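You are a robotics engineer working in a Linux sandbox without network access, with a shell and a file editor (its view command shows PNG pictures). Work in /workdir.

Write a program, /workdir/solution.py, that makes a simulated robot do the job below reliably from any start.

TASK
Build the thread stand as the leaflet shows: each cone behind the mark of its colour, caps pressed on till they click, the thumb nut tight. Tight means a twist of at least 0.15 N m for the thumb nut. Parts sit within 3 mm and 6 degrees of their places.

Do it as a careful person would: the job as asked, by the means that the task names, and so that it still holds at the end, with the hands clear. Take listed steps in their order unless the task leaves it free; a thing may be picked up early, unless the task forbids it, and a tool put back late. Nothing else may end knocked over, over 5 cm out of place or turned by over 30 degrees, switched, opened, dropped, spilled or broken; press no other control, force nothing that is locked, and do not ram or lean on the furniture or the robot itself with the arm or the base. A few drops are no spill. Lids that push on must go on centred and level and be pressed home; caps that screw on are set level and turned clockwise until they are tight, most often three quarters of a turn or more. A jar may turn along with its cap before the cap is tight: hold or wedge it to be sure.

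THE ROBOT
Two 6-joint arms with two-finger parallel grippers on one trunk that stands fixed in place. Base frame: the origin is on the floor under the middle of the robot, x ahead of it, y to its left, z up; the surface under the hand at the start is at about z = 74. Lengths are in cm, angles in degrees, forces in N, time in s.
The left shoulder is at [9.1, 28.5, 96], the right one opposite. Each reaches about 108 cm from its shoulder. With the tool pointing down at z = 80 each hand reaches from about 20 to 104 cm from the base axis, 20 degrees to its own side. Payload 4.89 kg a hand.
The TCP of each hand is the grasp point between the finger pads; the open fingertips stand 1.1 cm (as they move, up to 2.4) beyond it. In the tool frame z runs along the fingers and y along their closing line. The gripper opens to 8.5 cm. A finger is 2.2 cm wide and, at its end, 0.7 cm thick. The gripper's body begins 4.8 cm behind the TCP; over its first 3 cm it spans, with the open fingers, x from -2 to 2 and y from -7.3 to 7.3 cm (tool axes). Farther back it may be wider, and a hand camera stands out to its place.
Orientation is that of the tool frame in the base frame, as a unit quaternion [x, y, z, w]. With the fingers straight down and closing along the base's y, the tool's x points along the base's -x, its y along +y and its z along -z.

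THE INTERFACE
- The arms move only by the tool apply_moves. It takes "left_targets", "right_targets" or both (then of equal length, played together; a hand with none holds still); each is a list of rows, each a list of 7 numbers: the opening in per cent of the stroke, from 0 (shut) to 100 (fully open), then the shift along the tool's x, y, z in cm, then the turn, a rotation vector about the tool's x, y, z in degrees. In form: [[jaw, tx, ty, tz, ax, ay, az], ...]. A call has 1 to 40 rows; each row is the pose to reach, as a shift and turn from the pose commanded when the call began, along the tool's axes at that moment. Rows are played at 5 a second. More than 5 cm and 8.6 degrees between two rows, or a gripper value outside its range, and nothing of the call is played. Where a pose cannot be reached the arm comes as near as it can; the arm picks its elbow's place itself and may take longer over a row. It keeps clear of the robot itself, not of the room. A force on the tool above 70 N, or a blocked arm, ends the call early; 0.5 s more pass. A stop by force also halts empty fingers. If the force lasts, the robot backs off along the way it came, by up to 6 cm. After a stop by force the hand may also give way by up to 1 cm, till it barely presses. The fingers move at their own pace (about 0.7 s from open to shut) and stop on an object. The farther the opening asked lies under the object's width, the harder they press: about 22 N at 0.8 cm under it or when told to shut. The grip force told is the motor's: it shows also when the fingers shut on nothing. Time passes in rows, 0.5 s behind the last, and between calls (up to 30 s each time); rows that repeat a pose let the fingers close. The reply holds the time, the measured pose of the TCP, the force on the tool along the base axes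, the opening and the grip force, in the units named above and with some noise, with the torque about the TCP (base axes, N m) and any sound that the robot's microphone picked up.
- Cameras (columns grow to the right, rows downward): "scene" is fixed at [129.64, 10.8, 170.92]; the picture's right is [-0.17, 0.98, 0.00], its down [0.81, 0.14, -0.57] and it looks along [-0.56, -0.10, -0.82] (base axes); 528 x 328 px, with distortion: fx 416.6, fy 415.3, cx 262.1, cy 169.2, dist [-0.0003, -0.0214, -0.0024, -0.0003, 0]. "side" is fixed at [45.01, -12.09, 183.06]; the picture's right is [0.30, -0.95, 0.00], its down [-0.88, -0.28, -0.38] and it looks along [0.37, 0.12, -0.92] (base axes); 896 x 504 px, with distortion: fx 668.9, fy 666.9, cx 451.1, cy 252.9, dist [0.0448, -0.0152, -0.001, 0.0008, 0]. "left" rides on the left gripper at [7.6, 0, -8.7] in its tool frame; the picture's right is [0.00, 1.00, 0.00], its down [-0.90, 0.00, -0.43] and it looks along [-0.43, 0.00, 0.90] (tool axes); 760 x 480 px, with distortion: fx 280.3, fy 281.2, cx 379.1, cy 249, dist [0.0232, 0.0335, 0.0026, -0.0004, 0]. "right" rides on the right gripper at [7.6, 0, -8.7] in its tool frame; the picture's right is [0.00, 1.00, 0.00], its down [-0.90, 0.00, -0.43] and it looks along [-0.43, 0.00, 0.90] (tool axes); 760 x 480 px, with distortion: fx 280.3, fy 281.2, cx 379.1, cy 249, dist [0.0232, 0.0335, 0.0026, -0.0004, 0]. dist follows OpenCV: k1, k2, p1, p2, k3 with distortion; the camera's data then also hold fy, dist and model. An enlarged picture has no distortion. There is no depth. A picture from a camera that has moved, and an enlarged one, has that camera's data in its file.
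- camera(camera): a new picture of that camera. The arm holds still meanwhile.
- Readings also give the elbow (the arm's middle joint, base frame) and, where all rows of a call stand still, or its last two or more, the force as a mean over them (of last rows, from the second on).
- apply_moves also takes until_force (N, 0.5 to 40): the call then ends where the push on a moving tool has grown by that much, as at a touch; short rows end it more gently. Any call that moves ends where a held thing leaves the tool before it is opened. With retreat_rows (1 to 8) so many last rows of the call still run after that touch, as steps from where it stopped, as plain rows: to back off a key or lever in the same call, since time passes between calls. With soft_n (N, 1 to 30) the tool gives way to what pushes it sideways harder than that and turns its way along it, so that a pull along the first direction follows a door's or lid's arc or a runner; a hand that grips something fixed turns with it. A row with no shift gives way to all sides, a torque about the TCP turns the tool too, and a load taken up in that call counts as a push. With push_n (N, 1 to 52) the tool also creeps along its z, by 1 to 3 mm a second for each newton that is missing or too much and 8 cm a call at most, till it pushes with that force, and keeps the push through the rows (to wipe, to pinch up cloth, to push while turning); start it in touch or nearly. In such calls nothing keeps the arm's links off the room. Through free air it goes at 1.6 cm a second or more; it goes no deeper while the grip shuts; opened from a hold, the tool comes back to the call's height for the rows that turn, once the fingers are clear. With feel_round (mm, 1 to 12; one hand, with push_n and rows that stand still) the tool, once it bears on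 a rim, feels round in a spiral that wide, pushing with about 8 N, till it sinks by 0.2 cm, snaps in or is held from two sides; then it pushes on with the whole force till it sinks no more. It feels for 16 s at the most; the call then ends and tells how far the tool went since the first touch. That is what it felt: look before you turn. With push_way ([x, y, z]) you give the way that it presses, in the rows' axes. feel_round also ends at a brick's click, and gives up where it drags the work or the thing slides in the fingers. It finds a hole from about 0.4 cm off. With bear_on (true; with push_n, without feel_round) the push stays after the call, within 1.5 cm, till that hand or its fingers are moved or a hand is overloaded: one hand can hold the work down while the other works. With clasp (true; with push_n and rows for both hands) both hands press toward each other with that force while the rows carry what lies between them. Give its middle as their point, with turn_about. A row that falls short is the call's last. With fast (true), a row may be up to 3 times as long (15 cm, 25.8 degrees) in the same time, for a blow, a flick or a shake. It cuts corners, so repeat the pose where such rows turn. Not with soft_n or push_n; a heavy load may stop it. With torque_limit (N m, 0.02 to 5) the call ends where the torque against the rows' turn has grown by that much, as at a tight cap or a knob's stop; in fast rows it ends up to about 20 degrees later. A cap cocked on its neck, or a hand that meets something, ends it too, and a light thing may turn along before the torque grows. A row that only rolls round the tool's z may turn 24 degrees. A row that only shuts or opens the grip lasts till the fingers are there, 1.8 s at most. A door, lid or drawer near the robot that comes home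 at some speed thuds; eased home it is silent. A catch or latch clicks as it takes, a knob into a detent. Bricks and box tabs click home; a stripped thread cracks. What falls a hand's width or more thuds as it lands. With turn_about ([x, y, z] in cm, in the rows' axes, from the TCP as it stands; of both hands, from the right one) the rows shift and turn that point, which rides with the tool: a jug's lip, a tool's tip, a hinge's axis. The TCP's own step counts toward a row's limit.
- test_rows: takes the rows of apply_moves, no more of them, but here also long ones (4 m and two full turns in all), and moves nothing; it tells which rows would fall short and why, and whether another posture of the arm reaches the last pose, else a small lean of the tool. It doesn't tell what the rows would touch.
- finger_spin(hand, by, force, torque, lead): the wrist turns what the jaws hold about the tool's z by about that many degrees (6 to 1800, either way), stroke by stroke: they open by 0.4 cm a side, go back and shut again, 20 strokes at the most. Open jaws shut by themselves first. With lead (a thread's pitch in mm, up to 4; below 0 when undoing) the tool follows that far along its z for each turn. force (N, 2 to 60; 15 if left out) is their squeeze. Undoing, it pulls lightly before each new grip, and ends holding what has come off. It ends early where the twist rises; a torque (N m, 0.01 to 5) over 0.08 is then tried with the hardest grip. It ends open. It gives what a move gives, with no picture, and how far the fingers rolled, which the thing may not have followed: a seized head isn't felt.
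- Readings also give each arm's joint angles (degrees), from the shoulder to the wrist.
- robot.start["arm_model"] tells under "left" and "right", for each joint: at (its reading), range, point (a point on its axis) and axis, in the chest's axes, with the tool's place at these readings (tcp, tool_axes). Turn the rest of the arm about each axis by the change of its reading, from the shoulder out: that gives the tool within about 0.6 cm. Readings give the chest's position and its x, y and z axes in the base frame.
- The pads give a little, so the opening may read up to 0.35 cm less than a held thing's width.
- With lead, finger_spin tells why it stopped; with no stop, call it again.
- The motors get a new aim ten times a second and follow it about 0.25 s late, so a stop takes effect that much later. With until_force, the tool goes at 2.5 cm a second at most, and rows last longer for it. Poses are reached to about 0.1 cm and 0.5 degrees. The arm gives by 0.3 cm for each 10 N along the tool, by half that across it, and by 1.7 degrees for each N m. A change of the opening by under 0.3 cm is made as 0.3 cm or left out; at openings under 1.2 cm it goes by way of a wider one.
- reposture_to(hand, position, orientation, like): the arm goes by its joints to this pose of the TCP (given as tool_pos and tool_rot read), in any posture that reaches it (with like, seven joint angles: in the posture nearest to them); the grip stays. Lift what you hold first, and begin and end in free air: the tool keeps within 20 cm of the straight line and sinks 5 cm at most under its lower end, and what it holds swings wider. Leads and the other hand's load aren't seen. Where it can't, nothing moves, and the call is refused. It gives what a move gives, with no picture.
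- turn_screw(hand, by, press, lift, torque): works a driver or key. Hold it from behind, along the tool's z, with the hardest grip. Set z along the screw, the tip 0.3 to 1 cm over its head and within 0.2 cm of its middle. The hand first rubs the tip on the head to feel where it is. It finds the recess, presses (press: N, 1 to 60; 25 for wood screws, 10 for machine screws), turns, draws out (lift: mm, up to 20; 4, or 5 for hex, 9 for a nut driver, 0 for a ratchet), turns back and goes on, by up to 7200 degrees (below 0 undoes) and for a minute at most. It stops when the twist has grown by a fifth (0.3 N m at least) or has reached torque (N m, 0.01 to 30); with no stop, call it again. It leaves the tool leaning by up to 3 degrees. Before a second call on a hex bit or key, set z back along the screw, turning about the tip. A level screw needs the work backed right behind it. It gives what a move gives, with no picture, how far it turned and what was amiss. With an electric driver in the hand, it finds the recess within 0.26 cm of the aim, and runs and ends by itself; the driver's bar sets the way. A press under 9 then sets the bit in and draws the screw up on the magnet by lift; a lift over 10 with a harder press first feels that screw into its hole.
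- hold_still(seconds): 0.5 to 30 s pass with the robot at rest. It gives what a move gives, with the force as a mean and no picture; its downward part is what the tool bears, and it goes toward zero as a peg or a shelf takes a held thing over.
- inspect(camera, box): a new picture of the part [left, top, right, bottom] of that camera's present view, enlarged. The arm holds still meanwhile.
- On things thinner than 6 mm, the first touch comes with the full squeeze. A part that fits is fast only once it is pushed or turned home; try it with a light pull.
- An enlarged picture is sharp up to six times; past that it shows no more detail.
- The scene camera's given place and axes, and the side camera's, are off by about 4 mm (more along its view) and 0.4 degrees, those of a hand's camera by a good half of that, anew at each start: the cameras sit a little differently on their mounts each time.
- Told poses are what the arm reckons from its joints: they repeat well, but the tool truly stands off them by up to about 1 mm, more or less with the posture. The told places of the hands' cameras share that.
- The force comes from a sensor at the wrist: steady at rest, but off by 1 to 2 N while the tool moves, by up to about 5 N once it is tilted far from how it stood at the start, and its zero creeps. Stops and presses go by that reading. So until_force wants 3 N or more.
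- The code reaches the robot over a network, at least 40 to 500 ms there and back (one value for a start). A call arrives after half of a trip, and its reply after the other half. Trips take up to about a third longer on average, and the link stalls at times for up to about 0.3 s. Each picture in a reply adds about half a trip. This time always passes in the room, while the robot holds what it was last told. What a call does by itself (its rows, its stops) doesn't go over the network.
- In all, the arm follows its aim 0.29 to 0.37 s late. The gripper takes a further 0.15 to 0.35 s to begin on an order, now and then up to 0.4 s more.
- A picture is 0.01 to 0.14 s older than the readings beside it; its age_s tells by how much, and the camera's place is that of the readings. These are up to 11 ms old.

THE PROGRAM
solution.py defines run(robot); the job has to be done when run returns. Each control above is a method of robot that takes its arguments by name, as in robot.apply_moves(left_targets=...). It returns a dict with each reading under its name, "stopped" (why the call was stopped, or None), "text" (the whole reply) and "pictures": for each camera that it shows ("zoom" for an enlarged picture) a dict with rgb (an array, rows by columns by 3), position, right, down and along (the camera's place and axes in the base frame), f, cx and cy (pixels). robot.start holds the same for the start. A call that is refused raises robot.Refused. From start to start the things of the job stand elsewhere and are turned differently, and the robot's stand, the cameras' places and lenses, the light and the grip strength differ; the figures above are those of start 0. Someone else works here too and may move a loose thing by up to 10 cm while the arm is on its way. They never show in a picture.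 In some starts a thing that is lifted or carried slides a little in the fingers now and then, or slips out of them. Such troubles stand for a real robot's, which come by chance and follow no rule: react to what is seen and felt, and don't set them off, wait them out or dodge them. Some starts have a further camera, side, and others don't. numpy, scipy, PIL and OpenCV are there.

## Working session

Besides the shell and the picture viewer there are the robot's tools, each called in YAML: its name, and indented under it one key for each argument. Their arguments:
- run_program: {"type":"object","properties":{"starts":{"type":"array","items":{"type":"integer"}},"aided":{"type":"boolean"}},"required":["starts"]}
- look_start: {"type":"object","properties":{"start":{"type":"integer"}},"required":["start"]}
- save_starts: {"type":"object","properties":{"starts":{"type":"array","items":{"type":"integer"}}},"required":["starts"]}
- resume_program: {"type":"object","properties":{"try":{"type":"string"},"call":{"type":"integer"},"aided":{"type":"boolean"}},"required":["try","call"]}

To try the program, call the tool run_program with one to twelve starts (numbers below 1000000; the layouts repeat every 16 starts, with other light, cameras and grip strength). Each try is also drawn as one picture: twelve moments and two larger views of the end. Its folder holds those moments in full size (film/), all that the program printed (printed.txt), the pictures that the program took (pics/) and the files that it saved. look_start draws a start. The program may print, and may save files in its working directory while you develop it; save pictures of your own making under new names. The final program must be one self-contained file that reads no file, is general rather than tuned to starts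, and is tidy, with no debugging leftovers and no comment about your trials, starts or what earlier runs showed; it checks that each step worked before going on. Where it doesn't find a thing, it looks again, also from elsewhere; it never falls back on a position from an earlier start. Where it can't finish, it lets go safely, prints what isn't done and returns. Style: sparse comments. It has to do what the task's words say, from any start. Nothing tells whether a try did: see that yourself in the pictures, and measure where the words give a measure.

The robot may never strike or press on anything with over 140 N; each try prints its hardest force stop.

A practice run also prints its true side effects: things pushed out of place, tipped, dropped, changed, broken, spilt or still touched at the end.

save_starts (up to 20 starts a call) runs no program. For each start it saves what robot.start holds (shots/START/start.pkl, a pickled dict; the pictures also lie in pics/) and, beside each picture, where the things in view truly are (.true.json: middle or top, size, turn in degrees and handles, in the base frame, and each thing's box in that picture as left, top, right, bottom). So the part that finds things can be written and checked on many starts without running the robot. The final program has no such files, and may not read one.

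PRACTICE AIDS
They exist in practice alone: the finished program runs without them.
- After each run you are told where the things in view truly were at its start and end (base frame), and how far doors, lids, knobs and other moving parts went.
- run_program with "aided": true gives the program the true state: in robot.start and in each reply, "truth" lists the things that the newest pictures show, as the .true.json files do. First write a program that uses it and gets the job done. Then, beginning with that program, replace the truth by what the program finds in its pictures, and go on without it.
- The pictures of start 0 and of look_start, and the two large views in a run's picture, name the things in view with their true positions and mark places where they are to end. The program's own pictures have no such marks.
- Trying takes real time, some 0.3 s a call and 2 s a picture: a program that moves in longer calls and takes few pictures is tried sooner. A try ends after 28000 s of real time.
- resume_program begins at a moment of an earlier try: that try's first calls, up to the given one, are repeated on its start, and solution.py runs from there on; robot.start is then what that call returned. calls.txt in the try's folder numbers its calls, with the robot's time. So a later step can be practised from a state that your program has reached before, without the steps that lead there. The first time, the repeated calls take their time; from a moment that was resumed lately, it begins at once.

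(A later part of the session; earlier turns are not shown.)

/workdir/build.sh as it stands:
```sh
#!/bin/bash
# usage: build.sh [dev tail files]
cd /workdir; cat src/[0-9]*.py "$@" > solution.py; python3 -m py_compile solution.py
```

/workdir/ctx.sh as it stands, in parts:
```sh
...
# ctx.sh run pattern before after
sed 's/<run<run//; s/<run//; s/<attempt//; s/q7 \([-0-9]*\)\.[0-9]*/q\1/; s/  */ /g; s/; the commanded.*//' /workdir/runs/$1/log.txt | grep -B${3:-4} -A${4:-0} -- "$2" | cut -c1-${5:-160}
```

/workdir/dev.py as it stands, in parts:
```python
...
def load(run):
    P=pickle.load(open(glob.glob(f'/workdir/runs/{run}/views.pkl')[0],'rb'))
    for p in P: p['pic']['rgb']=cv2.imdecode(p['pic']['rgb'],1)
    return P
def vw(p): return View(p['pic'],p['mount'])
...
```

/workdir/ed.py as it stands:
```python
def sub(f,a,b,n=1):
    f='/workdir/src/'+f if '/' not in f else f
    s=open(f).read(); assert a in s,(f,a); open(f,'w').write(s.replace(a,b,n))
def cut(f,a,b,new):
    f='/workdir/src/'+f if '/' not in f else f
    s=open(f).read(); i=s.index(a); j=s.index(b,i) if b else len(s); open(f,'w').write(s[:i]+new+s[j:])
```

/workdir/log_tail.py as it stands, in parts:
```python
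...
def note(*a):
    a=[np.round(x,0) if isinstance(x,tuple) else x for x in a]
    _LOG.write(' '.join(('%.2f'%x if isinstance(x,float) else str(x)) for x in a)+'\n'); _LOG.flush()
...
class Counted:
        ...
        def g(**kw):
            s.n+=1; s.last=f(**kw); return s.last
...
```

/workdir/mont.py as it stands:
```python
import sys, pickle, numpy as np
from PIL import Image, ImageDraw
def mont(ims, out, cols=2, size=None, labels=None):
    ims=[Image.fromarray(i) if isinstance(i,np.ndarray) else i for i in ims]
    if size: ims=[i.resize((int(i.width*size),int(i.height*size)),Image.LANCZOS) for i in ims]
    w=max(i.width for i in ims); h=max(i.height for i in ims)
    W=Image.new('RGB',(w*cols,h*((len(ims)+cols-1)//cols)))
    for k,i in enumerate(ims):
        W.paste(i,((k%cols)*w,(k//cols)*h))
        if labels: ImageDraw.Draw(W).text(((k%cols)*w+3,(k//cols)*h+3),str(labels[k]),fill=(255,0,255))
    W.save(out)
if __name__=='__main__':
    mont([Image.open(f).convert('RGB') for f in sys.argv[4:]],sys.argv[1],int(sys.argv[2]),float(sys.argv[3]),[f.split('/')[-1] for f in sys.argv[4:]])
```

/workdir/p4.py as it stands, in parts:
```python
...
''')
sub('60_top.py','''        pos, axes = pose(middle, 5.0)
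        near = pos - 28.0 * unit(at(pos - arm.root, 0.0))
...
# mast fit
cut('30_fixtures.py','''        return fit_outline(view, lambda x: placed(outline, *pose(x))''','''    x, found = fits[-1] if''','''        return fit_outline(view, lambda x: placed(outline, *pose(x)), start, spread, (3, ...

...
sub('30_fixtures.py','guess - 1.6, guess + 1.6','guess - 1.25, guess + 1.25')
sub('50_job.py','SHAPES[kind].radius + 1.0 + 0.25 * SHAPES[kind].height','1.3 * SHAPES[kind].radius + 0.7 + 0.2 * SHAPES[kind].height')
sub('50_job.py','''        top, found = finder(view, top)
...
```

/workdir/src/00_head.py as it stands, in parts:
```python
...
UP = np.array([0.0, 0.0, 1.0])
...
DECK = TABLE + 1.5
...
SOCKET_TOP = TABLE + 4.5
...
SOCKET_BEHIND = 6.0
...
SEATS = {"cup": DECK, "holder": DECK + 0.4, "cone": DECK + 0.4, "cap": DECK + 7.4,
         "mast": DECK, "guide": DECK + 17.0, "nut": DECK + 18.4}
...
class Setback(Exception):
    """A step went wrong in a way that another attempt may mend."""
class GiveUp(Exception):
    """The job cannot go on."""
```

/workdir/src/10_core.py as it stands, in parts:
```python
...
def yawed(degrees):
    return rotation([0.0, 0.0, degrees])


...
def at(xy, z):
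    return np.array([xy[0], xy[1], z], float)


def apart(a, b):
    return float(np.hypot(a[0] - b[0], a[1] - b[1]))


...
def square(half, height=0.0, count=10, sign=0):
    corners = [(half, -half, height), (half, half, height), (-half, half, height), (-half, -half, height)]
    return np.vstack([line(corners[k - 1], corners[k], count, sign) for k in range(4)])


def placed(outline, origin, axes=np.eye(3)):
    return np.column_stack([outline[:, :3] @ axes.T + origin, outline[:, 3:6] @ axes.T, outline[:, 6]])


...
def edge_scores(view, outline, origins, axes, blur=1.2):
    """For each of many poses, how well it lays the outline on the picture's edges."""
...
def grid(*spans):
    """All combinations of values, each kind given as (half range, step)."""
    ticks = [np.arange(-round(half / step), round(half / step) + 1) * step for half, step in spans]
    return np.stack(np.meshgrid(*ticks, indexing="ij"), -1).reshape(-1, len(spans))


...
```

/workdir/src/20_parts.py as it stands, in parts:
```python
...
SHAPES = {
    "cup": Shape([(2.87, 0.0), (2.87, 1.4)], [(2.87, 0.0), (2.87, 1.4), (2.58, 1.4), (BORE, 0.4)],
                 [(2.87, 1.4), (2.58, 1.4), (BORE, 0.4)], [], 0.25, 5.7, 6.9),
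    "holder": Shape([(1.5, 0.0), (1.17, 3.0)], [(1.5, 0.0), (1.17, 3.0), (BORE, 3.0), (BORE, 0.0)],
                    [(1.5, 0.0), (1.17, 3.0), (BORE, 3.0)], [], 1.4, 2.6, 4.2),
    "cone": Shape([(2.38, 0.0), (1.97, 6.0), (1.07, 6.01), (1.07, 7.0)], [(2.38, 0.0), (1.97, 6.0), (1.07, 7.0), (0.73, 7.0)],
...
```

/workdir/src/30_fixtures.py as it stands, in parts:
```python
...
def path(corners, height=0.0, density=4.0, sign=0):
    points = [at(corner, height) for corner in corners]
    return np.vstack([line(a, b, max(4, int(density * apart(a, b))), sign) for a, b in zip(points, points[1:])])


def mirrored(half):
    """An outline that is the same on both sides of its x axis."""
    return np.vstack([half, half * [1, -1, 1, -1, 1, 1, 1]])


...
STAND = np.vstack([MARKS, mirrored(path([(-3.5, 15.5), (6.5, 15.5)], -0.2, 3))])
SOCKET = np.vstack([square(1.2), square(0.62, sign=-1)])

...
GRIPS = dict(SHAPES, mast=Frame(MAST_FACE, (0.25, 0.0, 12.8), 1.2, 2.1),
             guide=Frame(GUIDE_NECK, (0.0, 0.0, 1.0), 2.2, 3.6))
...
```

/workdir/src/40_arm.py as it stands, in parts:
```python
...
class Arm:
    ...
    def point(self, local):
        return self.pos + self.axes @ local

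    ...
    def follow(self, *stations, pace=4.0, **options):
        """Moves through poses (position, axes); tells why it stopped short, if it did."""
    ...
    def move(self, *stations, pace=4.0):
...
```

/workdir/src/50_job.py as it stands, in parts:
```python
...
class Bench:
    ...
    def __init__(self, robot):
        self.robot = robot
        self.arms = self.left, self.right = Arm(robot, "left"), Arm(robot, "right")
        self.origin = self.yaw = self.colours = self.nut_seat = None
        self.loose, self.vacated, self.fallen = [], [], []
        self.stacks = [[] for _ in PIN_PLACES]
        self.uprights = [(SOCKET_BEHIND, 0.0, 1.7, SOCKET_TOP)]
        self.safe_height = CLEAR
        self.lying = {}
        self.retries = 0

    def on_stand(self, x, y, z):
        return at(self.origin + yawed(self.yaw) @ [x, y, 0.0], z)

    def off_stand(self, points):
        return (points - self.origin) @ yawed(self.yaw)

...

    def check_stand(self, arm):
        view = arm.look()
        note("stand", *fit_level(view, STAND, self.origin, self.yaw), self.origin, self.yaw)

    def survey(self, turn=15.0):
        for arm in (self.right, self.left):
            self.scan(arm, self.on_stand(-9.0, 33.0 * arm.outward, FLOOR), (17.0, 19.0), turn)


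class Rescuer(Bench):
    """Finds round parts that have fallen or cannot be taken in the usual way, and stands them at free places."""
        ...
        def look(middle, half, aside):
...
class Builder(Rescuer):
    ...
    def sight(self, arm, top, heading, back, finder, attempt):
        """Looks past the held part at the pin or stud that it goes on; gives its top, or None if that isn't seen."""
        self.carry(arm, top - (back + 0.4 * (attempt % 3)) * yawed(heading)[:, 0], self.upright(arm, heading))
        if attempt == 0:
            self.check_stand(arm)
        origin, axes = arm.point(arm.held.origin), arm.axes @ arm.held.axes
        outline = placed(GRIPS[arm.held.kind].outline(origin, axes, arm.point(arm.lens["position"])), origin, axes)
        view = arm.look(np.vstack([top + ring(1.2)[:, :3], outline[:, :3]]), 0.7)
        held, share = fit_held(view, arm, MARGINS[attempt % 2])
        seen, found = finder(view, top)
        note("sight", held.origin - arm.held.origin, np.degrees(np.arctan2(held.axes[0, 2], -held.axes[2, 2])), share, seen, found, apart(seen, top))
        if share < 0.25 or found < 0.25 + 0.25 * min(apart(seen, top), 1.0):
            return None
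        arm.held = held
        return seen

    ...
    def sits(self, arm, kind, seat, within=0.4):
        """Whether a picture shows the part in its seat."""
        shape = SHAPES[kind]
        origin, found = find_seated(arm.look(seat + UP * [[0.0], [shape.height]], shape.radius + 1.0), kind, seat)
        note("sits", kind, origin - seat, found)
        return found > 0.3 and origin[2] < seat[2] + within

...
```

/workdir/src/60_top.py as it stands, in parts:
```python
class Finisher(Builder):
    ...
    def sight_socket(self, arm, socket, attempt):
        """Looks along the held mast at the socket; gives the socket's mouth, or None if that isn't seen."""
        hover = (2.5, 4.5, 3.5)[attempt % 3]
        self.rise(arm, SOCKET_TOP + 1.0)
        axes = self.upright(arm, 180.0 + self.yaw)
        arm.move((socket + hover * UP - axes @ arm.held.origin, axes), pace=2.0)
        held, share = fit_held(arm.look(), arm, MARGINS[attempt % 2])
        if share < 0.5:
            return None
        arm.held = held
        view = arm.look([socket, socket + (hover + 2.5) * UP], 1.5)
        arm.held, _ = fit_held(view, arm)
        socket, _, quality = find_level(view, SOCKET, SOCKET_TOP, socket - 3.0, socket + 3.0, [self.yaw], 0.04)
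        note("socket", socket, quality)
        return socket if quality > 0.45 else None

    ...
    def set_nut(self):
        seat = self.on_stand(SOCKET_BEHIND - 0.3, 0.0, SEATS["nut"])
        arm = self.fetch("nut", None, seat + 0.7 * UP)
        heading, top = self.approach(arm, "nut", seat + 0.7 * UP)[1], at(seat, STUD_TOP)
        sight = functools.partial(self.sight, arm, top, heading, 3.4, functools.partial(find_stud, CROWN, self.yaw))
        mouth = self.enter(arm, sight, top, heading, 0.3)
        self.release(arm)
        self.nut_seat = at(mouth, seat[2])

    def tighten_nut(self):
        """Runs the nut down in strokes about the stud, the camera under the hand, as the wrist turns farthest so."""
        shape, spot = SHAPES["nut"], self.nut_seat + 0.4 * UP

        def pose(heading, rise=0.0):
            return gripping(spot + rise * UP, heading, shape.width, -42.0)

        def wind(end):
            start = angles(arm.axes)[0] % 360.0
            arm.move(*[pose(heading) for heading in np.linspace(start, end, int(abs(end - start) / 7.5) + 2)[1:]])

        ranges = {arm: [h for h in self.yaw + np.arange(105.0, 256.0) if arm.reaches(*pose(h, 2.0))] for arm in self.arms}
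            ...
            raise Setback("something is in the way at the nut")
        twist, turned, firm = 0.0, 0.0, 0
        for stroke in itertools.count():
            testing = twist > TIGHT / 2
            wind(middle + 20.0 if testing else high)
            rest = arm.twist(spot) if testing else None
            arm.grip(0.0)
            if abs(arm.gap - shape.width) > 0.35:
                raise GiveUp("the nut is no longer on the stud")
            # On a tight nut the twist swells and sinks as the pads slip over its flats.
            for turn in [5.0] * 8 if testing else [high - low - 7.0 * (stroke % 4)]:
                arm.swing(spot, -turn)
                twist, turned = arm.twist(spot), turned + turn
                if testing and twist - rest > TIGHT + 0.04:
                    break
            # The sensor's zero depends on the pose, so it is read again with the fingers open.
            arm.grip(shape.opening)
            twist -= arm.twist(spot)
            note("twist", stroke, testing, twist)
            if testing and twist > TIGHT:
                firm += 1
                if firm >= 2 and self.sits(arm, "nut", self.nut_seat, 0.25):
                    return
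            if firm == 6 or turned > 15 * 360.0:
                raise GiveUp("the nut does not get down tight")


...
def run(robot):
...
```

run_program:
  starts: [207,191]
  aided: true

```text
start 207: the program ran to its end; ended at 1233 s after 625 calls; force stops 0; side effects: none; picture: runs/023_start207/film.png
truly, at the start (base frame, cm): thread stand base middle [87.8, -1.1, 79.1], turned -91.0 degrees; cone cup middle [69.9, 25.2, 75.1], turned -89.0 degrees; cone holder middle [69.8, 33.1, 75.9], turned -89.0 degrees; yellow overlocker cone middle [89.7, -23.8, 77.9], turned -86.0 degrees; cone cup middle [79.4, 33.2, 75.1], turned -89.0 degrees; cone holder middle [79.5, 25.3, 75.9], turned -89.0 degrees; red overlocker cone middle [89.1, 25.5, 77.9], turned -89.0 degrees; cone cup middle [70.6, -25.0, 75.1], turned -86.0 degrees; cone holder middle [80.2, -24.4, 75.9], turned -86.0 degrees; green overlocker cone middle [90.8, -39.5, 77.9], turned -86.0 degrees; cone cup middle [80.7, -32.3, 75.1], turned -86.0 degrees; cone holder middle [71.1, -32.9, 75.9], turned -86.0 degrees; blue overlocker cone middle [88.9, 41.3, 77.9], turned -89.0 degrees; square mast middle [65.8, 1.2, 75.0], turned 41.0 degrees; thread guide middle [71.4, 1.3, 75.1], turned 93.0 degrees; cone cap middle [79.3, 41.1, 75.4], turned -89.0 degrees
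truly, at the end (base frame, cm): thread stand base middle [87.8, -1.1, 79.1], turned -91.0 degrees; cone cup middle [86.2, 2.8, 76.2], turned -94.0 degrees; cone holder middle [86.3, 10.6, 77.4], turned -102.0 degrees; yellow overlocker cone middle [86.3, 10.6, 79.4], turned -63.0 degrees; cone cup middle [86.3, 10.6, 76.2], turned -97.0 degrees; cone holder middle [86.2, 2.8, 77.4], turned -110.0 degrees; red overlocker cone middle [86.2, 2.8, 79.4], turned -101.0 degrees; cone cup middle [86.1, -4.9, 76.2], turned -74.0 degrees; cone holder middle [86.1, -5.0, 77.4], turned -74.0 degrees; green overlocker cone middle [86.1, -5.0, 79.4], turned -66.0 degrees; cone cup middle [86.0, -12.8, 76.2], turned -79.0 degrees; cone holder middle [86.0, -12.8, 77.4], turned -75.0 degrees; blue overlocker cone middle [86.0, -12.8, 79.4], turned -118.0 degrees; square mast middle [92.0, -1.2, 85.3], turned -1.0 degrees; thread guide middle [88.6, -1.0, 93.1], turned -92.0 degrees; cone cap middle [86.3, 10.6, 83.9], turned -108.0 degrees
The thread stand is built.

start 191: the program ran to its end; ended at 1266 s after 695 calls; force stops 0; side effects: none; picture: runs/023_start191/film.png
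truly, at the start (base frame, cm): thread stand base middle [87.8, -1.1, 79.1], turned -91.0 degrees; cone cup middle [69.9, 25.2, 75.1], turned -89.0 degrees; cone holder middle [69.8, 33.1, 75.9], turned -89.0 degrees; yellow overlocker cone middle [89.7, -23.8, 77.9], turned -86.0 degrees; cone cup middle [79.4, 33.2, 75.1], turned -89.0 degrees; cone holder middle [79.5, 25.3, 75.9], turned -89.0 degrees; red overlocker cone middle [89.1, 25.5, 77.9], turned -89.0 degrees; cone cup middle [70.6, -25.0, 75.1], turned -86.0 degrees; cone holder middle [80.2, -24.4, 75.9], turned -86.0 degrees; green overlocker cone middle [90.8, -39.5, 77.9], turned -86.0 degrees; cone cup middle [80.7, -32.3, 75.1], turned -86.0 degrees; cone holder middle [71.1, -32.9, 75.9], turned -86.0 degrees; blue overlocker cone middle [88.9, 41.3, 77.9], turned -89.0 degrees; square mast middle [65.8, 1.2, 75.0], turned 41.0 degrees; thread guide middle [71.4, 1.3, 75.1], turned 93.0 degrees; cone cap middle [79.3, 41.1, 75.4], turned -89.0 degrees
truly, at the end (base frame, cm): thread stand base middle [87.8, -1.1, 79.1], turned -91.0 degrees; cone cup middle [86.2, 2.8, 76.2], turned -98.0 degrees; cone holder middle [86.4, 10.6, 77.4], turned -101.0 degrees; yellow overlocker cone middle [86.3, 10.7, 79.4], turned -63.0 degrees; cone cup middle [86.4, 10.6, 76.2], turned -98.0 degrees; cone holder middle [86.2, 2.8, 77.4], turned -110.0 degrees; red overlocker cone middle [86.2, 2.8, 79.4], turned -102.0 degrees; cone cup middle [86.1, -4.9, 76.2], turned -75.0 degrees; cone holder middle [86.1, -5.0, 77.4], turned -73.0 degrees; green overlocker cone middle [86.2, -5.0, 79.4], turned -63.0 degrees; cone cup middle [86.0, -12.8, 76.2], turned -78.0 degrees; cone holder middle [86.0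, -12.7, 77.4], turned -75.0 degrees; blue overlocker cone middle [86.0, -12.7, 79.4], turned -124.0 degrees; square mast middle [92.0, -1.2, 85.3], turned -1.0 degrees; thread guide middle [88.6, -1.1, 93.1], turned -93.0 degrees; cone cap middle [86.3, 10.6, 83.9], turned -107.0 degrees
The thread stand is built.
```

```bash
cd /workdir; grep -h "^stand\|SETBACK\|^seek\|^near\|^regrasp\|^hover" runs/023_start191/log.txt | cut -c1-120;  cat > t1.py <<'E'
from dev import *
P=[p for p in load('023_start191') if p['who']=='check_stand']
ims=[P[i]['pic']['rgb'] for i in (0,6,8,11,13,16,17,18,19)]
mont(ims,'o.png',3,0.55,[0,6,8,11,13,16,17,18,19])
E
python3 t1.py
```

```text
stand [86.17 -1.04 75.51] -0.89 0.63 [86.23 -1.05 75.5 ] -0.99
stand [86.27 -1.06 75.52] -1.01 0.55 [86.23 -1.05 75.5 ] -0.99
stand [86.54 -1.04 75.51] -0.84 0.47 [86.23 -1.05 75.5 ] -0.99
stand [86.25 -1.02 75.51] -1.02 0.50 [86.23 -1.05 75.5 ] -0.99
stand [86.53 -1.01 75.51] -0.94 0.64 [86.23 -1.05 75.5 ] -0.99
stand [86.25 -1.03 75.51] -0.99 0.66 [86.23 -1.05 75.5 ] -0.99
stand [86.52 -1.01 75.51] -0.89 0.65 [86.23 -1.05 75.5 ] -0.99
stand [86.44 -1.   75.5 ] -0.27 0.60 [86.23 -1.05 75.5 ] -0.99
stand [86.61 -1.02 75.5 ] -0.81 0.53 [86.23 -1.05 75.5 ] -0.99
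stand [86.23 -1.03 75.5 ] -0.98 0.69 [86.23 -1.05 75.5 ] -0.99
stand [86.59 -1.05 75.51] -0.87 0.47 [86.23 -1.05 75.5 ] -0.99
stand [86.48 -1.01 75.5 ] -0.12 0.47 [86.23 -1.05 75.5 ] -0.99
stand [86.29 -1.02 75.5 ] 0.17 0.60 [86.23 -1.05 75.5 ] -0.99
stand [86.25 -1.07 75.51] -0.92 0.71 [86.23 -1.05 75.5 ] -0.99
stand [86.4  -1.02 75.5 ] -0.22 0.59 [86.23 -1.05 75.5 ] -0.99
stand [86.24 -1.02 75.51] -0.99 0.63 [86.23 -1.05 75.5 ] -0.99
stand [86.23 -1.05 75.5 ] -0.99 0.00 [86.23 -1.05 75.5 ] -0.99
stand [86.3  -1.   75.51] -1.05 0.41 [86.23 -1.05 75.5 ] -0.99
stand [85.79 -1.02 75.5 ] -0.58 0.57 [86.23 -1.05 75.5 ] -0.99
stand [86.22 -1.1  75.5 ] -1.02 0.06 [86.23 -1.05 75.5 ] -0.99
```

View /workdir/o.png

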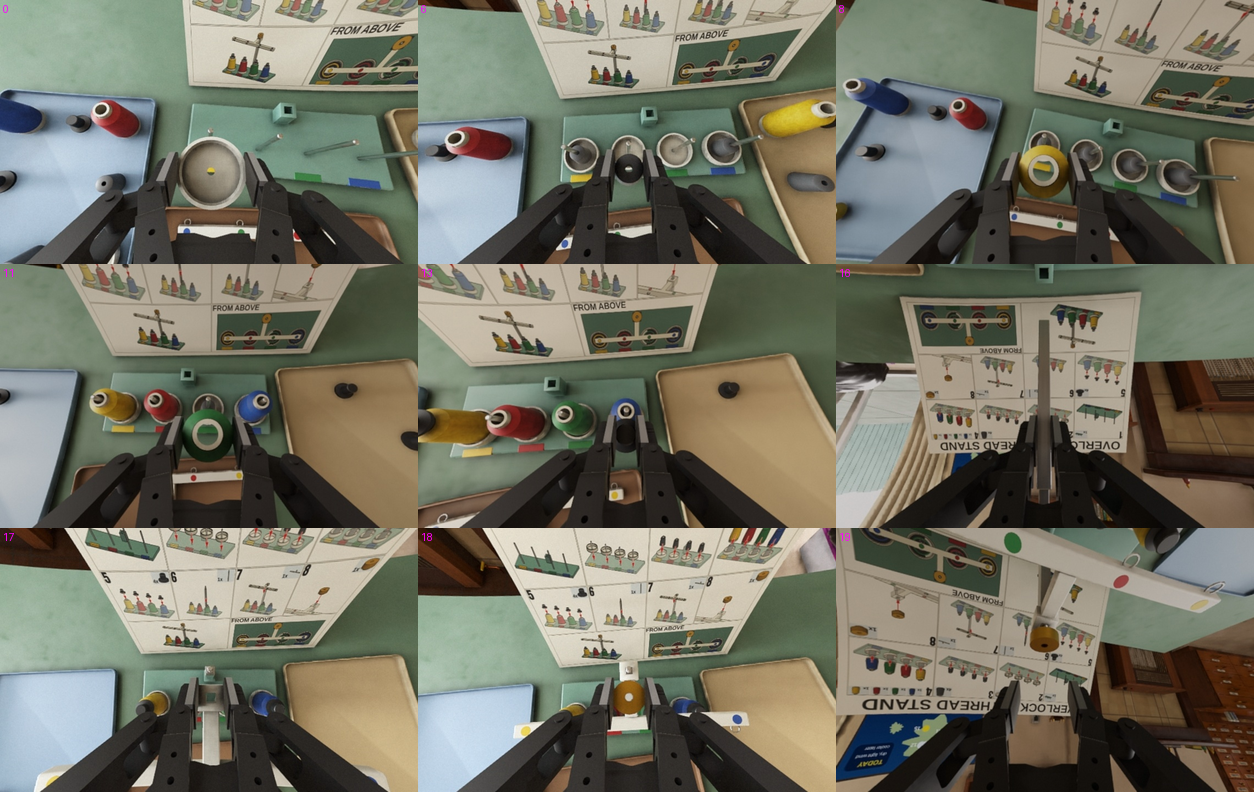

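```bash
cd /workdir; cat > t3.py <<'E'
from dev import *
BACK=np.vstack([mirrored(path([(2.0,15.5),(7.5,15.5),(7.5,2.0)],-0.1,2)),placed(square(1.2,0,5),[SOCKET_BEHIND,0,SOCKET_TOP-DECK])])
rng=np.random.default_rng(0)
o=np.array([86.23,-1.05,75.5]); yaw=-1.0
def test(v,o):
    shifts=grid((11,.2),(11,.2),(0,1))
    s=edge_scores(v,placed(BACK,np.zeros(3),yawed(yaw)),o+shifts,np.eye(3),1.5)
    near=np.linalg.norm(shifts,axis=1)<.5; far=np.linalg.norm(shifts,axis=1)>1.0
    return s[far].max()/s[near].max(),shifts[s.argmax()]
for run in('023_start191','023_start207'):
  P=[p for p in load(run) if p['who']=='check_stand']
  for i,p in enumerate(P):
    if i in(16,19) or run[-1]=='7' and i%3: continue
    v=vw(p); t=time.time(); r,b=test(v,o); t=time.time()-t
    f=[test(v,o+d)[0] for d in ([1.5,0,0],[0,1.5,0],[0,-3,0],[0,7.8,0],[-3,0,0],[3,3,0])]
    print(i,'%.2f'%r,b[:2],np.round(f,2),'%.1f'%t)
E
python3 t3.py
```

```text
0 0.79 [0. 0.] [2.2  1.39 1.41 2.   2.23 2.04] 0.3
1 0.78 [0. 0.] [2.15 1.5  1.37 1.98 2.43 2.38] 0.2
2 0.83 [0.  0.2] [2.29 1.46 1.35 1.89 2.13 1.92] 0.2
3 0.78 [0. 0.] [2.31 1.49 1.37 2.04 2.19 2.27] 0.2
4 0.83 [0. 0.] [2.21 1.3  1.37 1.88 2.33 2.32] 0.2
5 0.83 [0. 0.] [2.23 1.46 1.35 1.96 2.15 2.49] 0.2
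6 0.86 [-0.2  0.2] [2.25 1.42 1.34 1.91 2.08 2.22] 0.2
7 0.83 [0. 0.] [2.21 1.51 1.35 1.95 2.16 2.6 ] 0.2
8 0.81 [0. 0.] [2.09 1.34 1.42 1.95 2.03 2.4 ] 0.2
9 0.84 [-0.2  0. ] [2.18 1.4  1.3  1.85 2.26 2.08] 0.2
10 0.86 [0.  0.2] [2.17 1.41 1.28 1.96 1.99 1.98] 0.2
11 0.89 [0. 0.] [2.17 1.35 1.38 2.12 1.83 2.37] 0.2
12 0.83 [0. 0.] [2.15 1.32 1.41 1.9  2.02 2.12] 0.2
13 0.90 [0. 0.] [2.06 1.38 1.32 1.88 2.4  2.32] 0.2
14 0.87 [0.  0.2] [2.23 1.32 1.33 1.83 2.12 2.09] 0.2
15 0.90 [0. 0.] [2.18 1.36 1.32 1.96 2.25 2.31] 0.2
17 0.86 [0.  0.2] [1.55 1.41 1.27 1.72 1.75 2.98] 0.2
18 0.92 [-0.2  0.2] [1.6  1.31 1.15 1.35 1.7  2.21] 0.2
0 0.81 [0. 0.] [2.29 1.39 1.45 2.14 2.42 2.29] 0.2
3 0.82 [0.  0.2] [2.36 1.45 1.35 1.94 2.11 2.29] 0.2
6 0.82 [0. 0.] [2.16 1.43 1.35 1.98 2.18 2.4 ] 0.2
9 0.85 [0. 0.] [2.28 1.39 1.38 1.88 2.25 2.14] 0.2
12 0.83 [0. 0.] [2.21 1.33 1.43 1.98 1.96 2.29] 0.2
15 0.87 [0.  0.2] [2.22 1.41 1.34 1.95 2.   2.4 ] 0.2
18 0.93 [0. 0.] [1.54 1.3  1.13 1.36 1.7  2.22] 0.2
```

```bash
cd /workdir; python3 - <<'E'
from ed import *
sub('30_fixtures.py','''SOCKET = np.vstack(''','''REAR = np.vstack([mirrored(path([(2.0, 15.5), (7.5, 15.5), (7.5, 2.0)], -0.1, 2)),
                  placed(square(1.2, SOCKET_TOP - DECK, 5), [SOCKET_BEHIND, 0.0, 0.0])])
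SOCKET = np.vstack(''')
cut('50_job.py','    def check_stand(self, arm):','    def survey(','''    def check_stand(self, arm):
        """Makes sure, by the rear of its deck, that nobody has moved the stand."""
        shifts = grid((11.0, 0.2), (11.0, 0.2), (0, 1))
        scores = edge_scores(arm.look(), REAR, self.origin + shifts, yawed(self.yaw), 1.5)
        distance = np.linalg.norm(shifts, axis=1)
        note("stand", scores[distance > 1.0].max() / scores[distance < 0.5].max(), shifts[scores.argmax()])
        if scores[distance > 1.0].max() > (1.15 + 0.1 * self.retries) * scores[distance < 0.5].max():
            raise Setback("the stand has been moved")

''')
sub('50_job.py','''        if attempt == 0:
            self.check_stand(arm)
''','')
sub('50_job.py','''        if share < 0.25 or found <''','''        if found < 0.65 or apart(seen, top) > 0.3:
            self.check_stand(arm)
        if share < 0.25 or found <''')
sub('60_top.py','''        self.check_stand(arm)
''','',2)
sub('60_top.py','''        arm.move((socket + hover * UP - axes @ arm.held.origin, axes), pace=2.0)
''','''        if arm.follow((socket + hover * UP - axes @ arm.held.origin, axes), pace=0.5, until_force=6.0):
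            raise Setback("something is in the way of the mast")
''')
sub('60_top.py','''        self.nut_seat = at(mouth, seat[2])
''','''        self.stud = self.off_stand(mouth)[:2]
''')
sub('60_top.py','''        shape, spot = SHAPES["nut"], self.nut_seat + 0.4 * UP
''','''        shape, seat = SHAPES["nut"], self.on_stand(*self.stud, SEATS["nut"])
        spot = seat + 0.4 * UP
''')
sub('60_top.py','self.sits(arm, "nut", self.nut_seat, 0.25)','self.sits(arm, "nut", seat, 0.25)')
sub('60_top.py','raise GiveUp("the nut is no longer on the stud")','raise Setback("the nut is not between the fingers")')
sub('50_job.py','self.nut_seat','self.stud')
E
./build.sh log_tail.py full.py; cat sab.py res.py ck.sh; grep -h "SETBACK\|left the tool" runs/01[6-8]*/log.txt runs/022*/log.txt runs/023*/log.txt | grep -v "did not get" | cut -c1-200
```

```text
import random as _rnd
_send=Arm.send
_SAB={'p':0.0,'n':0}
def _sd(self,rows,**o):
    import sys as _s
    f=_s._getframe(1); names=[]
    while f: names.append(f.f_code.co_name); f=f.f_back
    if self.held and self.held.kind in SHAPES and 'carry' in names and 'rise' not in names and 'sight' in names and len(rows)>5 and _rnd.random()<_SAB['p'] and _SAB['n']>0:
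        _SAB['n']-=1; k=_rnd.randrange(0,len(rows)-2); g=GRIPS[self.held.kind]
        rows=[[r[0] if i<k else g.width+.6,*r[1:]] for i,r in enumerate(rows[:k+5])]
        _send(self,rows,**o); note('SABOTAGE',self.held.kind,self.held.colour,self.point(self.held.origin))
        _send(self,[[self.opening,0,0,0,0,0,0]]*2)
        return 'the held thing left the tool'
    return _send(self,rows,**o)
Arm.send=_sd
@guarded
def run(robot):
    job=restore(robot,BLOB,Job)
    for a in job.arms: a.route=[]
    steps=job.steps()[-LEFT:]
    try:
        for name,step in steps:
            note('=====',name); job.attempt(step)
    except GiveUp as e: print(e)
    job.let_go()
#!/bin/bash
# ck.sh run name -> ck_tail.py
echo "BLOB='$(base64 -w0 /workdir/runs/$1/ck_$2.pkl)'" > /workdir/ck_tail.py; grep "CHECKPOINT $2 " /workdir/runs/$1/log.txt
  . 528.20 r move<rise<pick [ 86.89 -57.67  89.02] [-35.9  40.3] g 3.23 F [-0.3 -0.9 -1.1] T 0.09 q7 -165.00 stopped in row 6 (right hand): the held thing left the tool; the commanded pose is now the 
SETBACK the right arm was stopped: stopped in row 6 (right hand): the held thing left the tool; the commanded pose is now the measured one
SETBACK the guide sticks on the mast
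SETBACK the guide is no longer in its place
  . 691.80 r move<fit_mast<attempt [ 72.09 -11.77  93.85] [93.2 45. ] g 0.00 F [-0.5 -1.1 -0.2] T -0.07 q7 85.10 heard: thud stopped in row 8 (right hand): the held thing left the tool; the commanded 
SETBACK the right arm was stopped: stopped in row 8 (right hand): the held thing left the tool; the commanded pose is now the measured one
  . 1136.50 r swing<tighten_nut<attempt [90.59 -5.39 97.56] [129.4 -42.1] g 0.00 F [-3.4  2.  -0.4] T 0.01 q7 70.70 stopped in row 17 (right hand): the held thing left the tool; the commanded pose is 
  . 1225.00 r swing<tighten_nut<attempt [90.49 -5.71 97.46] [143.9 -42.5] g 0.00 F [-4.   0.2 -2.5] T 0.05 q7 51.70 stopped in row 16 (right hand): the held thing left the tool; the commanded pose is 
  . 1273.10 r swing<tighten_nut<attempt [90.42 -5.79 97.39] [146.4 -42.9] g 0.00 F [-3.3  0.2 -2. ] T 0.03 q7 48.70 stopped in row 15 (right hand): the held thing left the tool; the commanded pose is 
  . 326.40 r move<carry<sight [84.88 -6.8  92.6 ] [ 0.1 39.7] g 3.20 F [ 1.  -0.7  2.9] T 0.07 q7 -165.90 stopped in row 7 (right hand): the held thing left the tool; the commanded pose is now the mea
SETBACK the right arm was stopped: stopped in row 7 (right hand): the held thing left the tool; the commanded pose is now the measured one
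SETBACK no cone could be picked up
SETBACK no cone could be picked up
SETBACK no cone could be picked up
SETBACK no cone could be picked up
  . 1229.20 r swing<tighten_nut<attempt [92.53 -6.26 97.64] [148.  -43.3] g 0.00 F [ 3.4 -0.4  1.5] T 0.15 q7 45.70 stopped in row 15 (right hand): the held thing left the tool; the commanded pose is 
  . 798.20 l move<rise<pick [69.04 40.77 92.97] [23.9 39.9] g 1.58 F [-0.8 -1.   1.3] T 0.05 q7 -166.80 heard: thud stopped in row 9 (left hand): the held thing left the tool; the commanded pose is no
SETBACK the left arm was stopped: stopped in row 9 (left hand): the held thing left the tool; the commanded pose is now the measured one
SETBACK no nut could be found and stood up
  . 1457.70 r swing<tighten_nut<attempt [90.71 -1.2  97.41] [-175.3  -42.1] g 0.00 F [-3.3 -2.6  3.7] T 0.06 q7 11.70 stopped in row 10 (right hand): the held thing left the tool; the commanded pose i
  . 1479.90 r swing<tighten_nut<attempt [90.67 -1.17 97.38] [-176.   -42.2] g 0.00 F [-3.7 -2.3  4.2] T 0.03 q7 12.40 stopped in row 10 (right hand): the held thing left the tool; the commanded pose i
  . 1493.30 r swing<tighten_nut<attempt [91.37 -1.2  97.63] [168.8 -43.7] g 0.00 F [4.8 0.9 2.9] T 0.15 q7 26.60 stopped in row 13 (right hand): the held thing left the tool; the commanded pose is now
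  . 1506.50 r swing<tighten_nut<attempt [90.67 -1.39 97.48] [-159.1  -42.4] g 0.00 F [-2.1 -2.3  4.7] T 0.07 q7 -2.90 stopped in row 8 (right hand): the held thing left the tool; the commanded pose is
```

```bash
cd /workdir; cat > sab2.py <<'E'
import random as _rnd
_send=Arm.send
_SAB={'mast':3,'guide':3}; _ST={'left':None}
_take=Arm.take
def _tk(self,part,*a):
    ok=_take(self,part,*a)
    _ST['left']=_rnd.randrange(3,26) if ok and _SAB.get(part.kind,0)>0 else None
    return ok
Arm.take=_tk
def _sd(self,rows,**o):
    if self.held and _ST['left'] is not None and not o:
        k=_ST['left']
        if k>=len(rows): _ST['left']-=len(rows)
        else:
            _ST['left']=None; _SAB[self.held.kind]-=1; g=GRIPS[self.held.kind]
            rows=[[r[0] if i<k else g.width+.5,*r[1:]] for i,r in enumerate(rows[:k+3])]
            _send(self,rows+rows[-1:]*3,**o); note('SABOTAGE',self.held.kind,k,self.point(self.held.origin))
            _send(self,[[self.opening,0,0,0,0,0,0]]*2)
            return 'the held thing left the tool'
    return _send(self,rows,**o)
Arm.send=_sd
_loc=Finisher.locate
def _lc(self,kind,*a):
    try: return _loc(self,kind,*a)
    finally:
        T=self.robot.last.get('truth'); T=T['things'] if isinstance(T,dict) else T
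        note('TRUTH',[(t['name'],t['centre'],t['tilt'],t.get('turn',t.get('yaw'))) for t in T if kind in t['name']])
Finisher.locate=_lc
E
./ck.sh 023_start207 4; echo "LEFT=4" >> ck_tail.py; sed 's/job.steps()\[-LEFT:\]/job.steps()[-LEFT:][:2]/' res.py > res2.py; ./build.sh log_tail.py ck_tail.py sab2.py res2.py; ls runs/023_start207
```

```text
CHECKPOINT 4 384
calls.txt
ck_0.pkl
ck_1.pkl
ck_10.pkl
ck_11.pkl
ck_12.pkl
ck_13.pkl
ck_14.pkl
ck_15.pkl
ck_16.pkl
ck_17.pkl
ck_18.pkl
ck_19.pkl
ck_2.pkl
ck_20.pkl
ck_3.pkl
ck_4.pkl
ck_5.pkl
ck_6.pkl
ck_7.pkl
ck_8.pkl
ck_9.pkl
film
film.png
log.txt
pics
printed.txt
solution.py
views.pkl
```

resume_program:
  try: "023_start207"
  call: 384
  aided: true

```text
start 207: the program ran to its end; ended at 981 s after 101 calls; force stops 0; side effects: none; picture: runs/024_start207/film.png
truly, at the start (base frame, cm): thread stand base middle [87.8, -1.1, 79.1], turned -91.0 degrees; cone cup middle [69.9, 25.2, 75.1], turned -89.0 degrees; cone holder middle [69.8, 33.1, 75.9], turned -89.0 degrees; yellow overlocker cone middle [89.7, -23.8, 77.9], turned -86.0 degrees; cone cup middle [79.4, 33.2, 75.1], turned -89.0 degrees; cone holder middle [79.5, 25.3, 75.9], turned -89.0 degrees; red overlocker cone middle [89.1, 25.5, 77.9], turned -89.0 degrees; cone cup middle [70.6, -25.0, 75.1], turned -86.0 degrees; cone holder middle [80.2, -24.4, 75.9], turned -86.0 degrees; green overlocker cone middle [90.8, -39.5, 77.9], turned -86.0 degrees; cone cup middle [80.7, -32.3, 75.1], turned -86.0 degrees; cone holder middle [71.1, -32.9, 75.9], turned -86.0 degrees; blue overlocker cone middle [88.9, 41.3, 77.9], turned -89.0 degrees; square mast middle [65.8, 1.2, 75.0], turned 41.0 degrees; thread guide middle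 [71.4, 1.3, 75.1], turned 93.0 degrees; cone cap middle [79.3, 41.1, 75.4], turned -89.0 degrees
truly, at the end (base frame, cm): thread stand base middle [87.9, -1.1, 79.1], turned -91.0 degrees; cone cup middle [86.3, 2.8, 76.2], turned -94.0 degrees; cone holder middle [86.4, 10.6, 77.4], turned -102.0 degrees; yellow overlocker cone middle [86.4, 10.6, 79.4], turned -62.0 degrees; cone cup middle [86.3, 10.6, 76.2], turned -97.0 degrees; cone holder middle [86.2, 2.8, 77.4], turned -110.0 degrees; red overlocker cone middle [86.2, 2.8, 79.4], turned -101.0 degrees; cone cup middle [86.1, -4.9, 76.2], turned -74.0 degrees; cone holder middle [86.1, -5.0, 77.4], turned -74.0 degrees; green overlocker cone middle [86.2, -5.0, 79.4], turned -66.0 degrees; cone cup middle [86.0, -12.8, 76.2], turned -92.0 degrees; cone holder middle [86.0, -12.8, 77.4], turned -81.0 degrees; blue overlocker cone middle [85.9, -12.9, 79.4], turned -124.0 degrees; square mast middle [82.5, -8.1, 76.1], turned -13.0 degrees; thread guide middle [70.8, 1.5, 75.1], turned 93.0 degrees; cone cap middle [86.3, 10.6, 83.9], turned -108.0 degrees
Trying again: the right arm was stopped: the held thing left the tool.
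Trying again: the right arm was stopped: the held thing left the tool.
Trying again: the mast could not be gripped.
Trying again: the right arm was stopped: the held thing left the tool.
Trying again: the mast could not be gripped.
five attempts failed
```

```bash
cd /workdir; sed 's/<run<run//; s/<run//; s/<attempt//; s/  */ /g' runs/024_start207/log.txt | grep -v "park\|overlook" | cut -c1-170; cat > t1.py <<'E'
from dev import *
P=load('024_start207')
idx=[i for i,p in enumerate(P) if p['who'] in('pick_lying',)]
ims=[P[j]['pic']['rgb'] for i in idx[2:5] for j in (i-1,i)]
mont(ims,'o.png',2,0.6)
E
python3 t1.py
```

```text
===== the mast
locate mast [65.35 11.17 75. ] 273.25 0.8100538
TRUTH [('square mast', [65.8, 1.2, 75.0], 90, 41.0)]
 . 739.10 r _sd<move<pick_lying [63.44 -1.91 96.91] [-150.1 32.3] g 2.11 F [0.1 0.1 0.2] T 0.02 q7 -4.20
 . 743.90 r _sd<move<pick_lying [66.15 -2.53 85. ] [93.2 45. ] g 2.11 F [-0.3 -0.3 2. ] T -0.04 q7 97.00
 . 746.50 r _sd<probe<pick_lying [66.15 -2.51 81.04] [93.2 45. ] g 2.11 F [-0.1 -0.8 1.7] T -0.01 q7 97.10
 PIC 1 right pick_lying
take [65.19 11.16 75.08] 273.15 0.81
 . 748.10 r _sd<move<settle [65.93 -2.59 79.14] [93.2 45. ] g 2.11 F [-0.2 -0.6 1.8] T -0.03 q7 97.00
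 . 750.10 r _sd<probe<pick_lying [65.92 -2.57 77.13] [93.2 45. ] g 2.11 F [ 0. -0.4 2.3] T 0.01 q7 97.00
 . 751.70 r _sd<grip<take [65.92 -2.58 77.13] [93.2 45. ] g 1.20 F [-0.2 -0.3 2.1] T -0.03 q7 97.00
 . 753.50 r _sd<move<pick_lying [65.94 -2.53 80.14] [93.2 44.9] g 1.20 F [-0.1 -0.6 0.4] T -0.05 q7 97.10
 . 755.50 r _sd<move<convey [65.93 -2.56 88.47] [93.3 44.9] g 1.73 F [-0.2 -0.3 1.5] T -0.03 q7 97.00
SABOTAGE mast 0 [65.14 11.17 86.39]
 . 757.10 r _sd<move<convey [65.93 -2.56 88.46] [93.3 44.9] g 0.00 F [-0.1 -0.2 1.3] T -0.04 q7 97.00
SETBACK the right arm was stopped: the held thing left the tool
 . 758.30 r _sd<move<rise [65.95 -2.57 89.07] [93.2 44.9] g 0.00 F [-0.1 -0.1 1.4] T -0.01 q7 97.00
locate mast [66.25 11.01 75. ] 273.49 0.81038594
TRUTH [('square mast', [66.7, 1.1, 75.0], 90, -177.0)]
 . 792.40 r _sd<move<pick_lying [61.11 -1.35 96.74] [-149.6 32.4] g 2.16 F [ 0.1 -0.8 0.6] T -0.04 q7 -3.80
 . 797.20 r _sd<move<pick_lying [67.18 -2.78 84.98] [93.5 44.8] g 2.16 F [-0.5 -0.3 2.1] T -0.03 q7 96.10
 . 799.80 r _sd<probe<pick_lying [67.08 -2.67 81.06] [93.5 44.8] g 2.16 F [-0.4 -0.5 2. ] T -0.04 q7 96.30
 PIC 6 right pick_lying
take [66.08 10.95 75.09] 273.42 0.74
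 . 801.50 r _sd<move<settle [66.84 -2.69 79.21] [93.5 44.8] g 2.16 F [-0.4 -0.1 2.1] T -0.01 q7 96.30
 . 803.40 r _sd<probe<pick_lying [66.91 -2.71 77.05] [93.5 44.8] g 2.16 F [ 0. -0.8 2.3] T 0.02 q7 96.20
 . 805.20 r _sd<grip<take [66.91 -2.71 77.05] [93.5 44.8] g 1.20 F [-0.2 -0.7 2.1] T -0.02 q7 96.20
 . 807.00 r _sd<move<pick_lying [66.9 -2.72 80.06] [93.5 44.8] g 1.20 F [-0.3 -0.4 0.6] T -0.04 q7 96.20
 . 810.00 r _sd<move<convey [66.9 -2.84 99.65] [93.4 44.8] g 1.73 F [-0.4 -0.7 1.4] T 0.00 q7 96.30 heard: thud
SABOTAGE mast 5 [66.1 10.83 97.7 ]
 . 811.60 r _sd<move<convey [66.9 -2.84 99.65] [93.4 44.8] g 0.00 F [-0.3 -0.7 1.3] T 0.00 q7 96.30
SETBACK the right arm was stopped: the held thing left the tool
locate mast [64.37 9.93 75. ] 273.40 0.79721224
TRUTH [('square mast', [64.9, 0.0, 75.0], 90, -177.0)]
 . 845.90 r _sd<move<pick_lying [62.17 -1.51 96.83] [-149.7 32.5] g 2.11 F [-0.4 -0.7 0.6] T 0.00 q7 -3.80
 . 850.70 r _sd<move<pick_lying [65.18 -3.85 85.11] [93.5 44.9] g 2.11 F [-0.1 -0.7 1.4] T -0.04 q7 95.10
 . 853.50 r _sd<probe<pick_lying [65.19 -3.82 81. ] [93.5 44.9] g 2.11 F [ 0.3 -0.2 1.7] T 0.06 q7 95.30
 PIC 11 right pick_lying
take [64.23 9.88 75.11] 273.36 0.81
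 . 855.10 r _sd<move<settle [65.01 -3.72 79.21] [93.5 45. ] g 2.08 F [ 0. -0.6 2.2] T 0.00 q7 95.40
 . 856.30 r _sd<move<settle [65.06 -3.85 79.13] [93.5 44.9] g 2.11 F [-0.3 -0.8 1.9] T -0.04 q7 95.30
 . 858.10 r _sd<probe<pick_lying [65.05 -3.84 77.51] [93.4 44.9] g 2.11 F [-0.9 -0.6 2.6] T -0.05 q7 95.30 TOUCH
SETBACK the mast could not be gripped
 . 859.70 r _sd<grip<let_go [65.05 -3.84 77.52] [93.5 44.9] g 3.31 F [-0.4 -0.6 1.8] T -0.02 q7 95.30
 . 861.90 r _sd<move<rise [65.04 -3.84 89.04] [93.5 44.9] g 3.31 F [-0.3 -0.5 1.5] T -0.04 q7 95.30
locate mast [64.43 9.96 75.01] 273.60 0.8182558
TRUTH [('square mast', [64.9, 0.0, 75.0], 90, -177.0)]
 . 896.00 r _sd<move<pick_lying [60.16 -2.53 96.69] [-149.8 32.6] g 2.11 F [-0.7 -0.6 0.3] T 0.00 q7 -4.10
 . 900.80 r _sd<move<pick_lying [65.24 -3.72 85.04] [93.8 45.1] g 2.11 F [-0.5 -0.6 2.2] T -0.05 q7 94.90
 . 903.40 r _sd<probe<pick_lying [65.32 -3.74 81.03] [93.8 45.1] g 2.08 F [-0.6 -0.1 2.1] T -0.06 q7 94.90
 PIC 16 right pick_lying
take [64.27 9.86 75.12] 273.51 0.83
 . 905.00 r _sd<move<settle [65.14 -3.87 79.14] [93.8 45.1] g 2.11 F [-0.4 -0.7 2.1] T -0.02 q7 94.70
 . 906.80 r _sd<probe<pick_lying [65.05 -3.84 77.16] [93.8 45.1] g 2.11 F [-0.2 -0.8 2. ] T -0.03 q7 94.80
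 . 912.80 r _sd<grip<take [65.04 -3.84 77.17] [93.8 45.1] g 1.48 F [-0.9 -1. 2.1] T -0.10 q7 94.80
 . 914.60 r _sd<move<pick_lying [65.03 -3.83 80.12] [93.6 45. ] g 1.60 F [-0.3 -1.1 -0.9] T -0.07 q7 95.10
 . 917.00 r _sd<move<convey [65.02 -3.86 99.65] [93.6 45. ] g 1.24 F [-0.4 -0.5 0.7] T -0.05 q7 95.00
 . 921.40 r _sd<move<convey [ 71.86 -0.99 101.22] [173.9 -39.2] g 1.73 F [-1.7 0.2 -1.4] T 0.04 q7 28.10 heard: thud
SABOTAGE mast 12 [72.52 -1.09 87.36]
 . 923.00 r _sd<move<convey [ 71.86 -0.99 101.22] [173.9 -39.1] g 0.00 F [-1.8 0.1 -1.8] T 0.04 q7 28.10
SETBACK the right arm was stopped: the held thing left the tool
locate mast [75.41 -4.85 75. ] 93.52 0.6391363
TRUTH [('square mast', [82.5, -8.1, 76.1], 90, -13.0)]
 . 957.80 l _sd<move<pick_lying [ 54.06 48.08 104.06] [-155.8 36.6] g 2.16 F [ 0.4 -1.2 0.6] T -0.12 q7 0.50
 . 963.20 l _sd<move<pick_lying [74.44 8.83 85.03] [-86.7 44.7] g 2.16 F [0. 1.4 1.6] T 0.03 q7 97.90
 . 965.80 l _sd<probe<pick_lying [74.6 8.89 81.04] [-86.7 44.7] g 2.16 F [1. 1.5 1.5] T -0.08 q7 97.80
 PIC 21 left pick_lying
take [75.34 -5.45 74.98] 92.82 0.72
 . 967.60 l _sd<move<settle [74.62 8.27 79.03] [-86.7 44.7] g 2.16 F [0.5 1.7 1. ] T -0.02 q7 98.60
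 . 969.20 l _sd<probe<pick_lying [74.7 8.22 78.06] [-86.7 44.7] g 2.16 F [0.5 1.8 1.9] T -0.04 q7 98.60 TOUCH
SETBACK the mast could not be gripped
 . 971.00 l _sd<grip<let_go [74.7 8.21 78.07] [-86.7 44.7] g 3.36 F [0.4 1.4 1.5] T -0.03 q7 98.60
 . 973.20 l _sd<move<rise [74.61 8.31 89. ] [-86.6 44.8] g 3.36 F [0.6 1.5 0.3] T -0.04 q7 98.60
```

View /workdir/o.png

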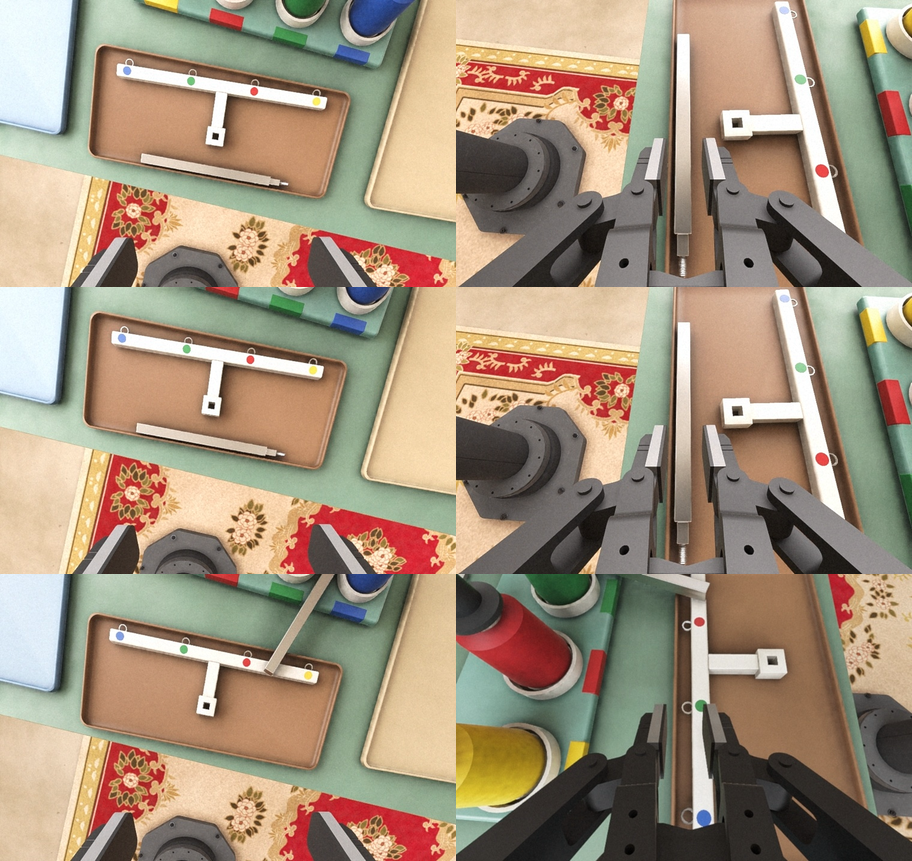

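```bash
cd /workdir; grep -h "^locate" runs/01[68]*/log.txt runs/02[23]*/log.txt | awk '{print $2, substr($NF,1,4)}' | sort | awk '{a[$1]=a[$1]" "$2} END{for(k in a)print k,a[k]}'; ./ck.sh 023_start207 3; echo "LEFT=3" >> ck_tail.py; sed -i 's/\[:2\]/[:1]/' res2.py; sed -i 's/randrange(3,26)/randrange(3,20)/' sab2.py; ./build.sh log_tail.py ck_tail.py sab2.py res2.py
```

```text
guide  0.66 0.66 0.67 0.69 0.70 0.70 0.71 0.72 0.72 0.72 0.74 0.74 0.75 0.75 0.76 0.76 0.77 0.80 0.81 0.83 0.85 0.85 0.85
mast  0.49 0.63 0.69 0.69 0.71 0.71 0.71 0.75 0.76 0.78 0.79 0.79 0.79 0.80 0.80 0.81 0.81 0.81 0.82 0.82 0.82 0.82 0.82
CHECKPOINT 3 406
```

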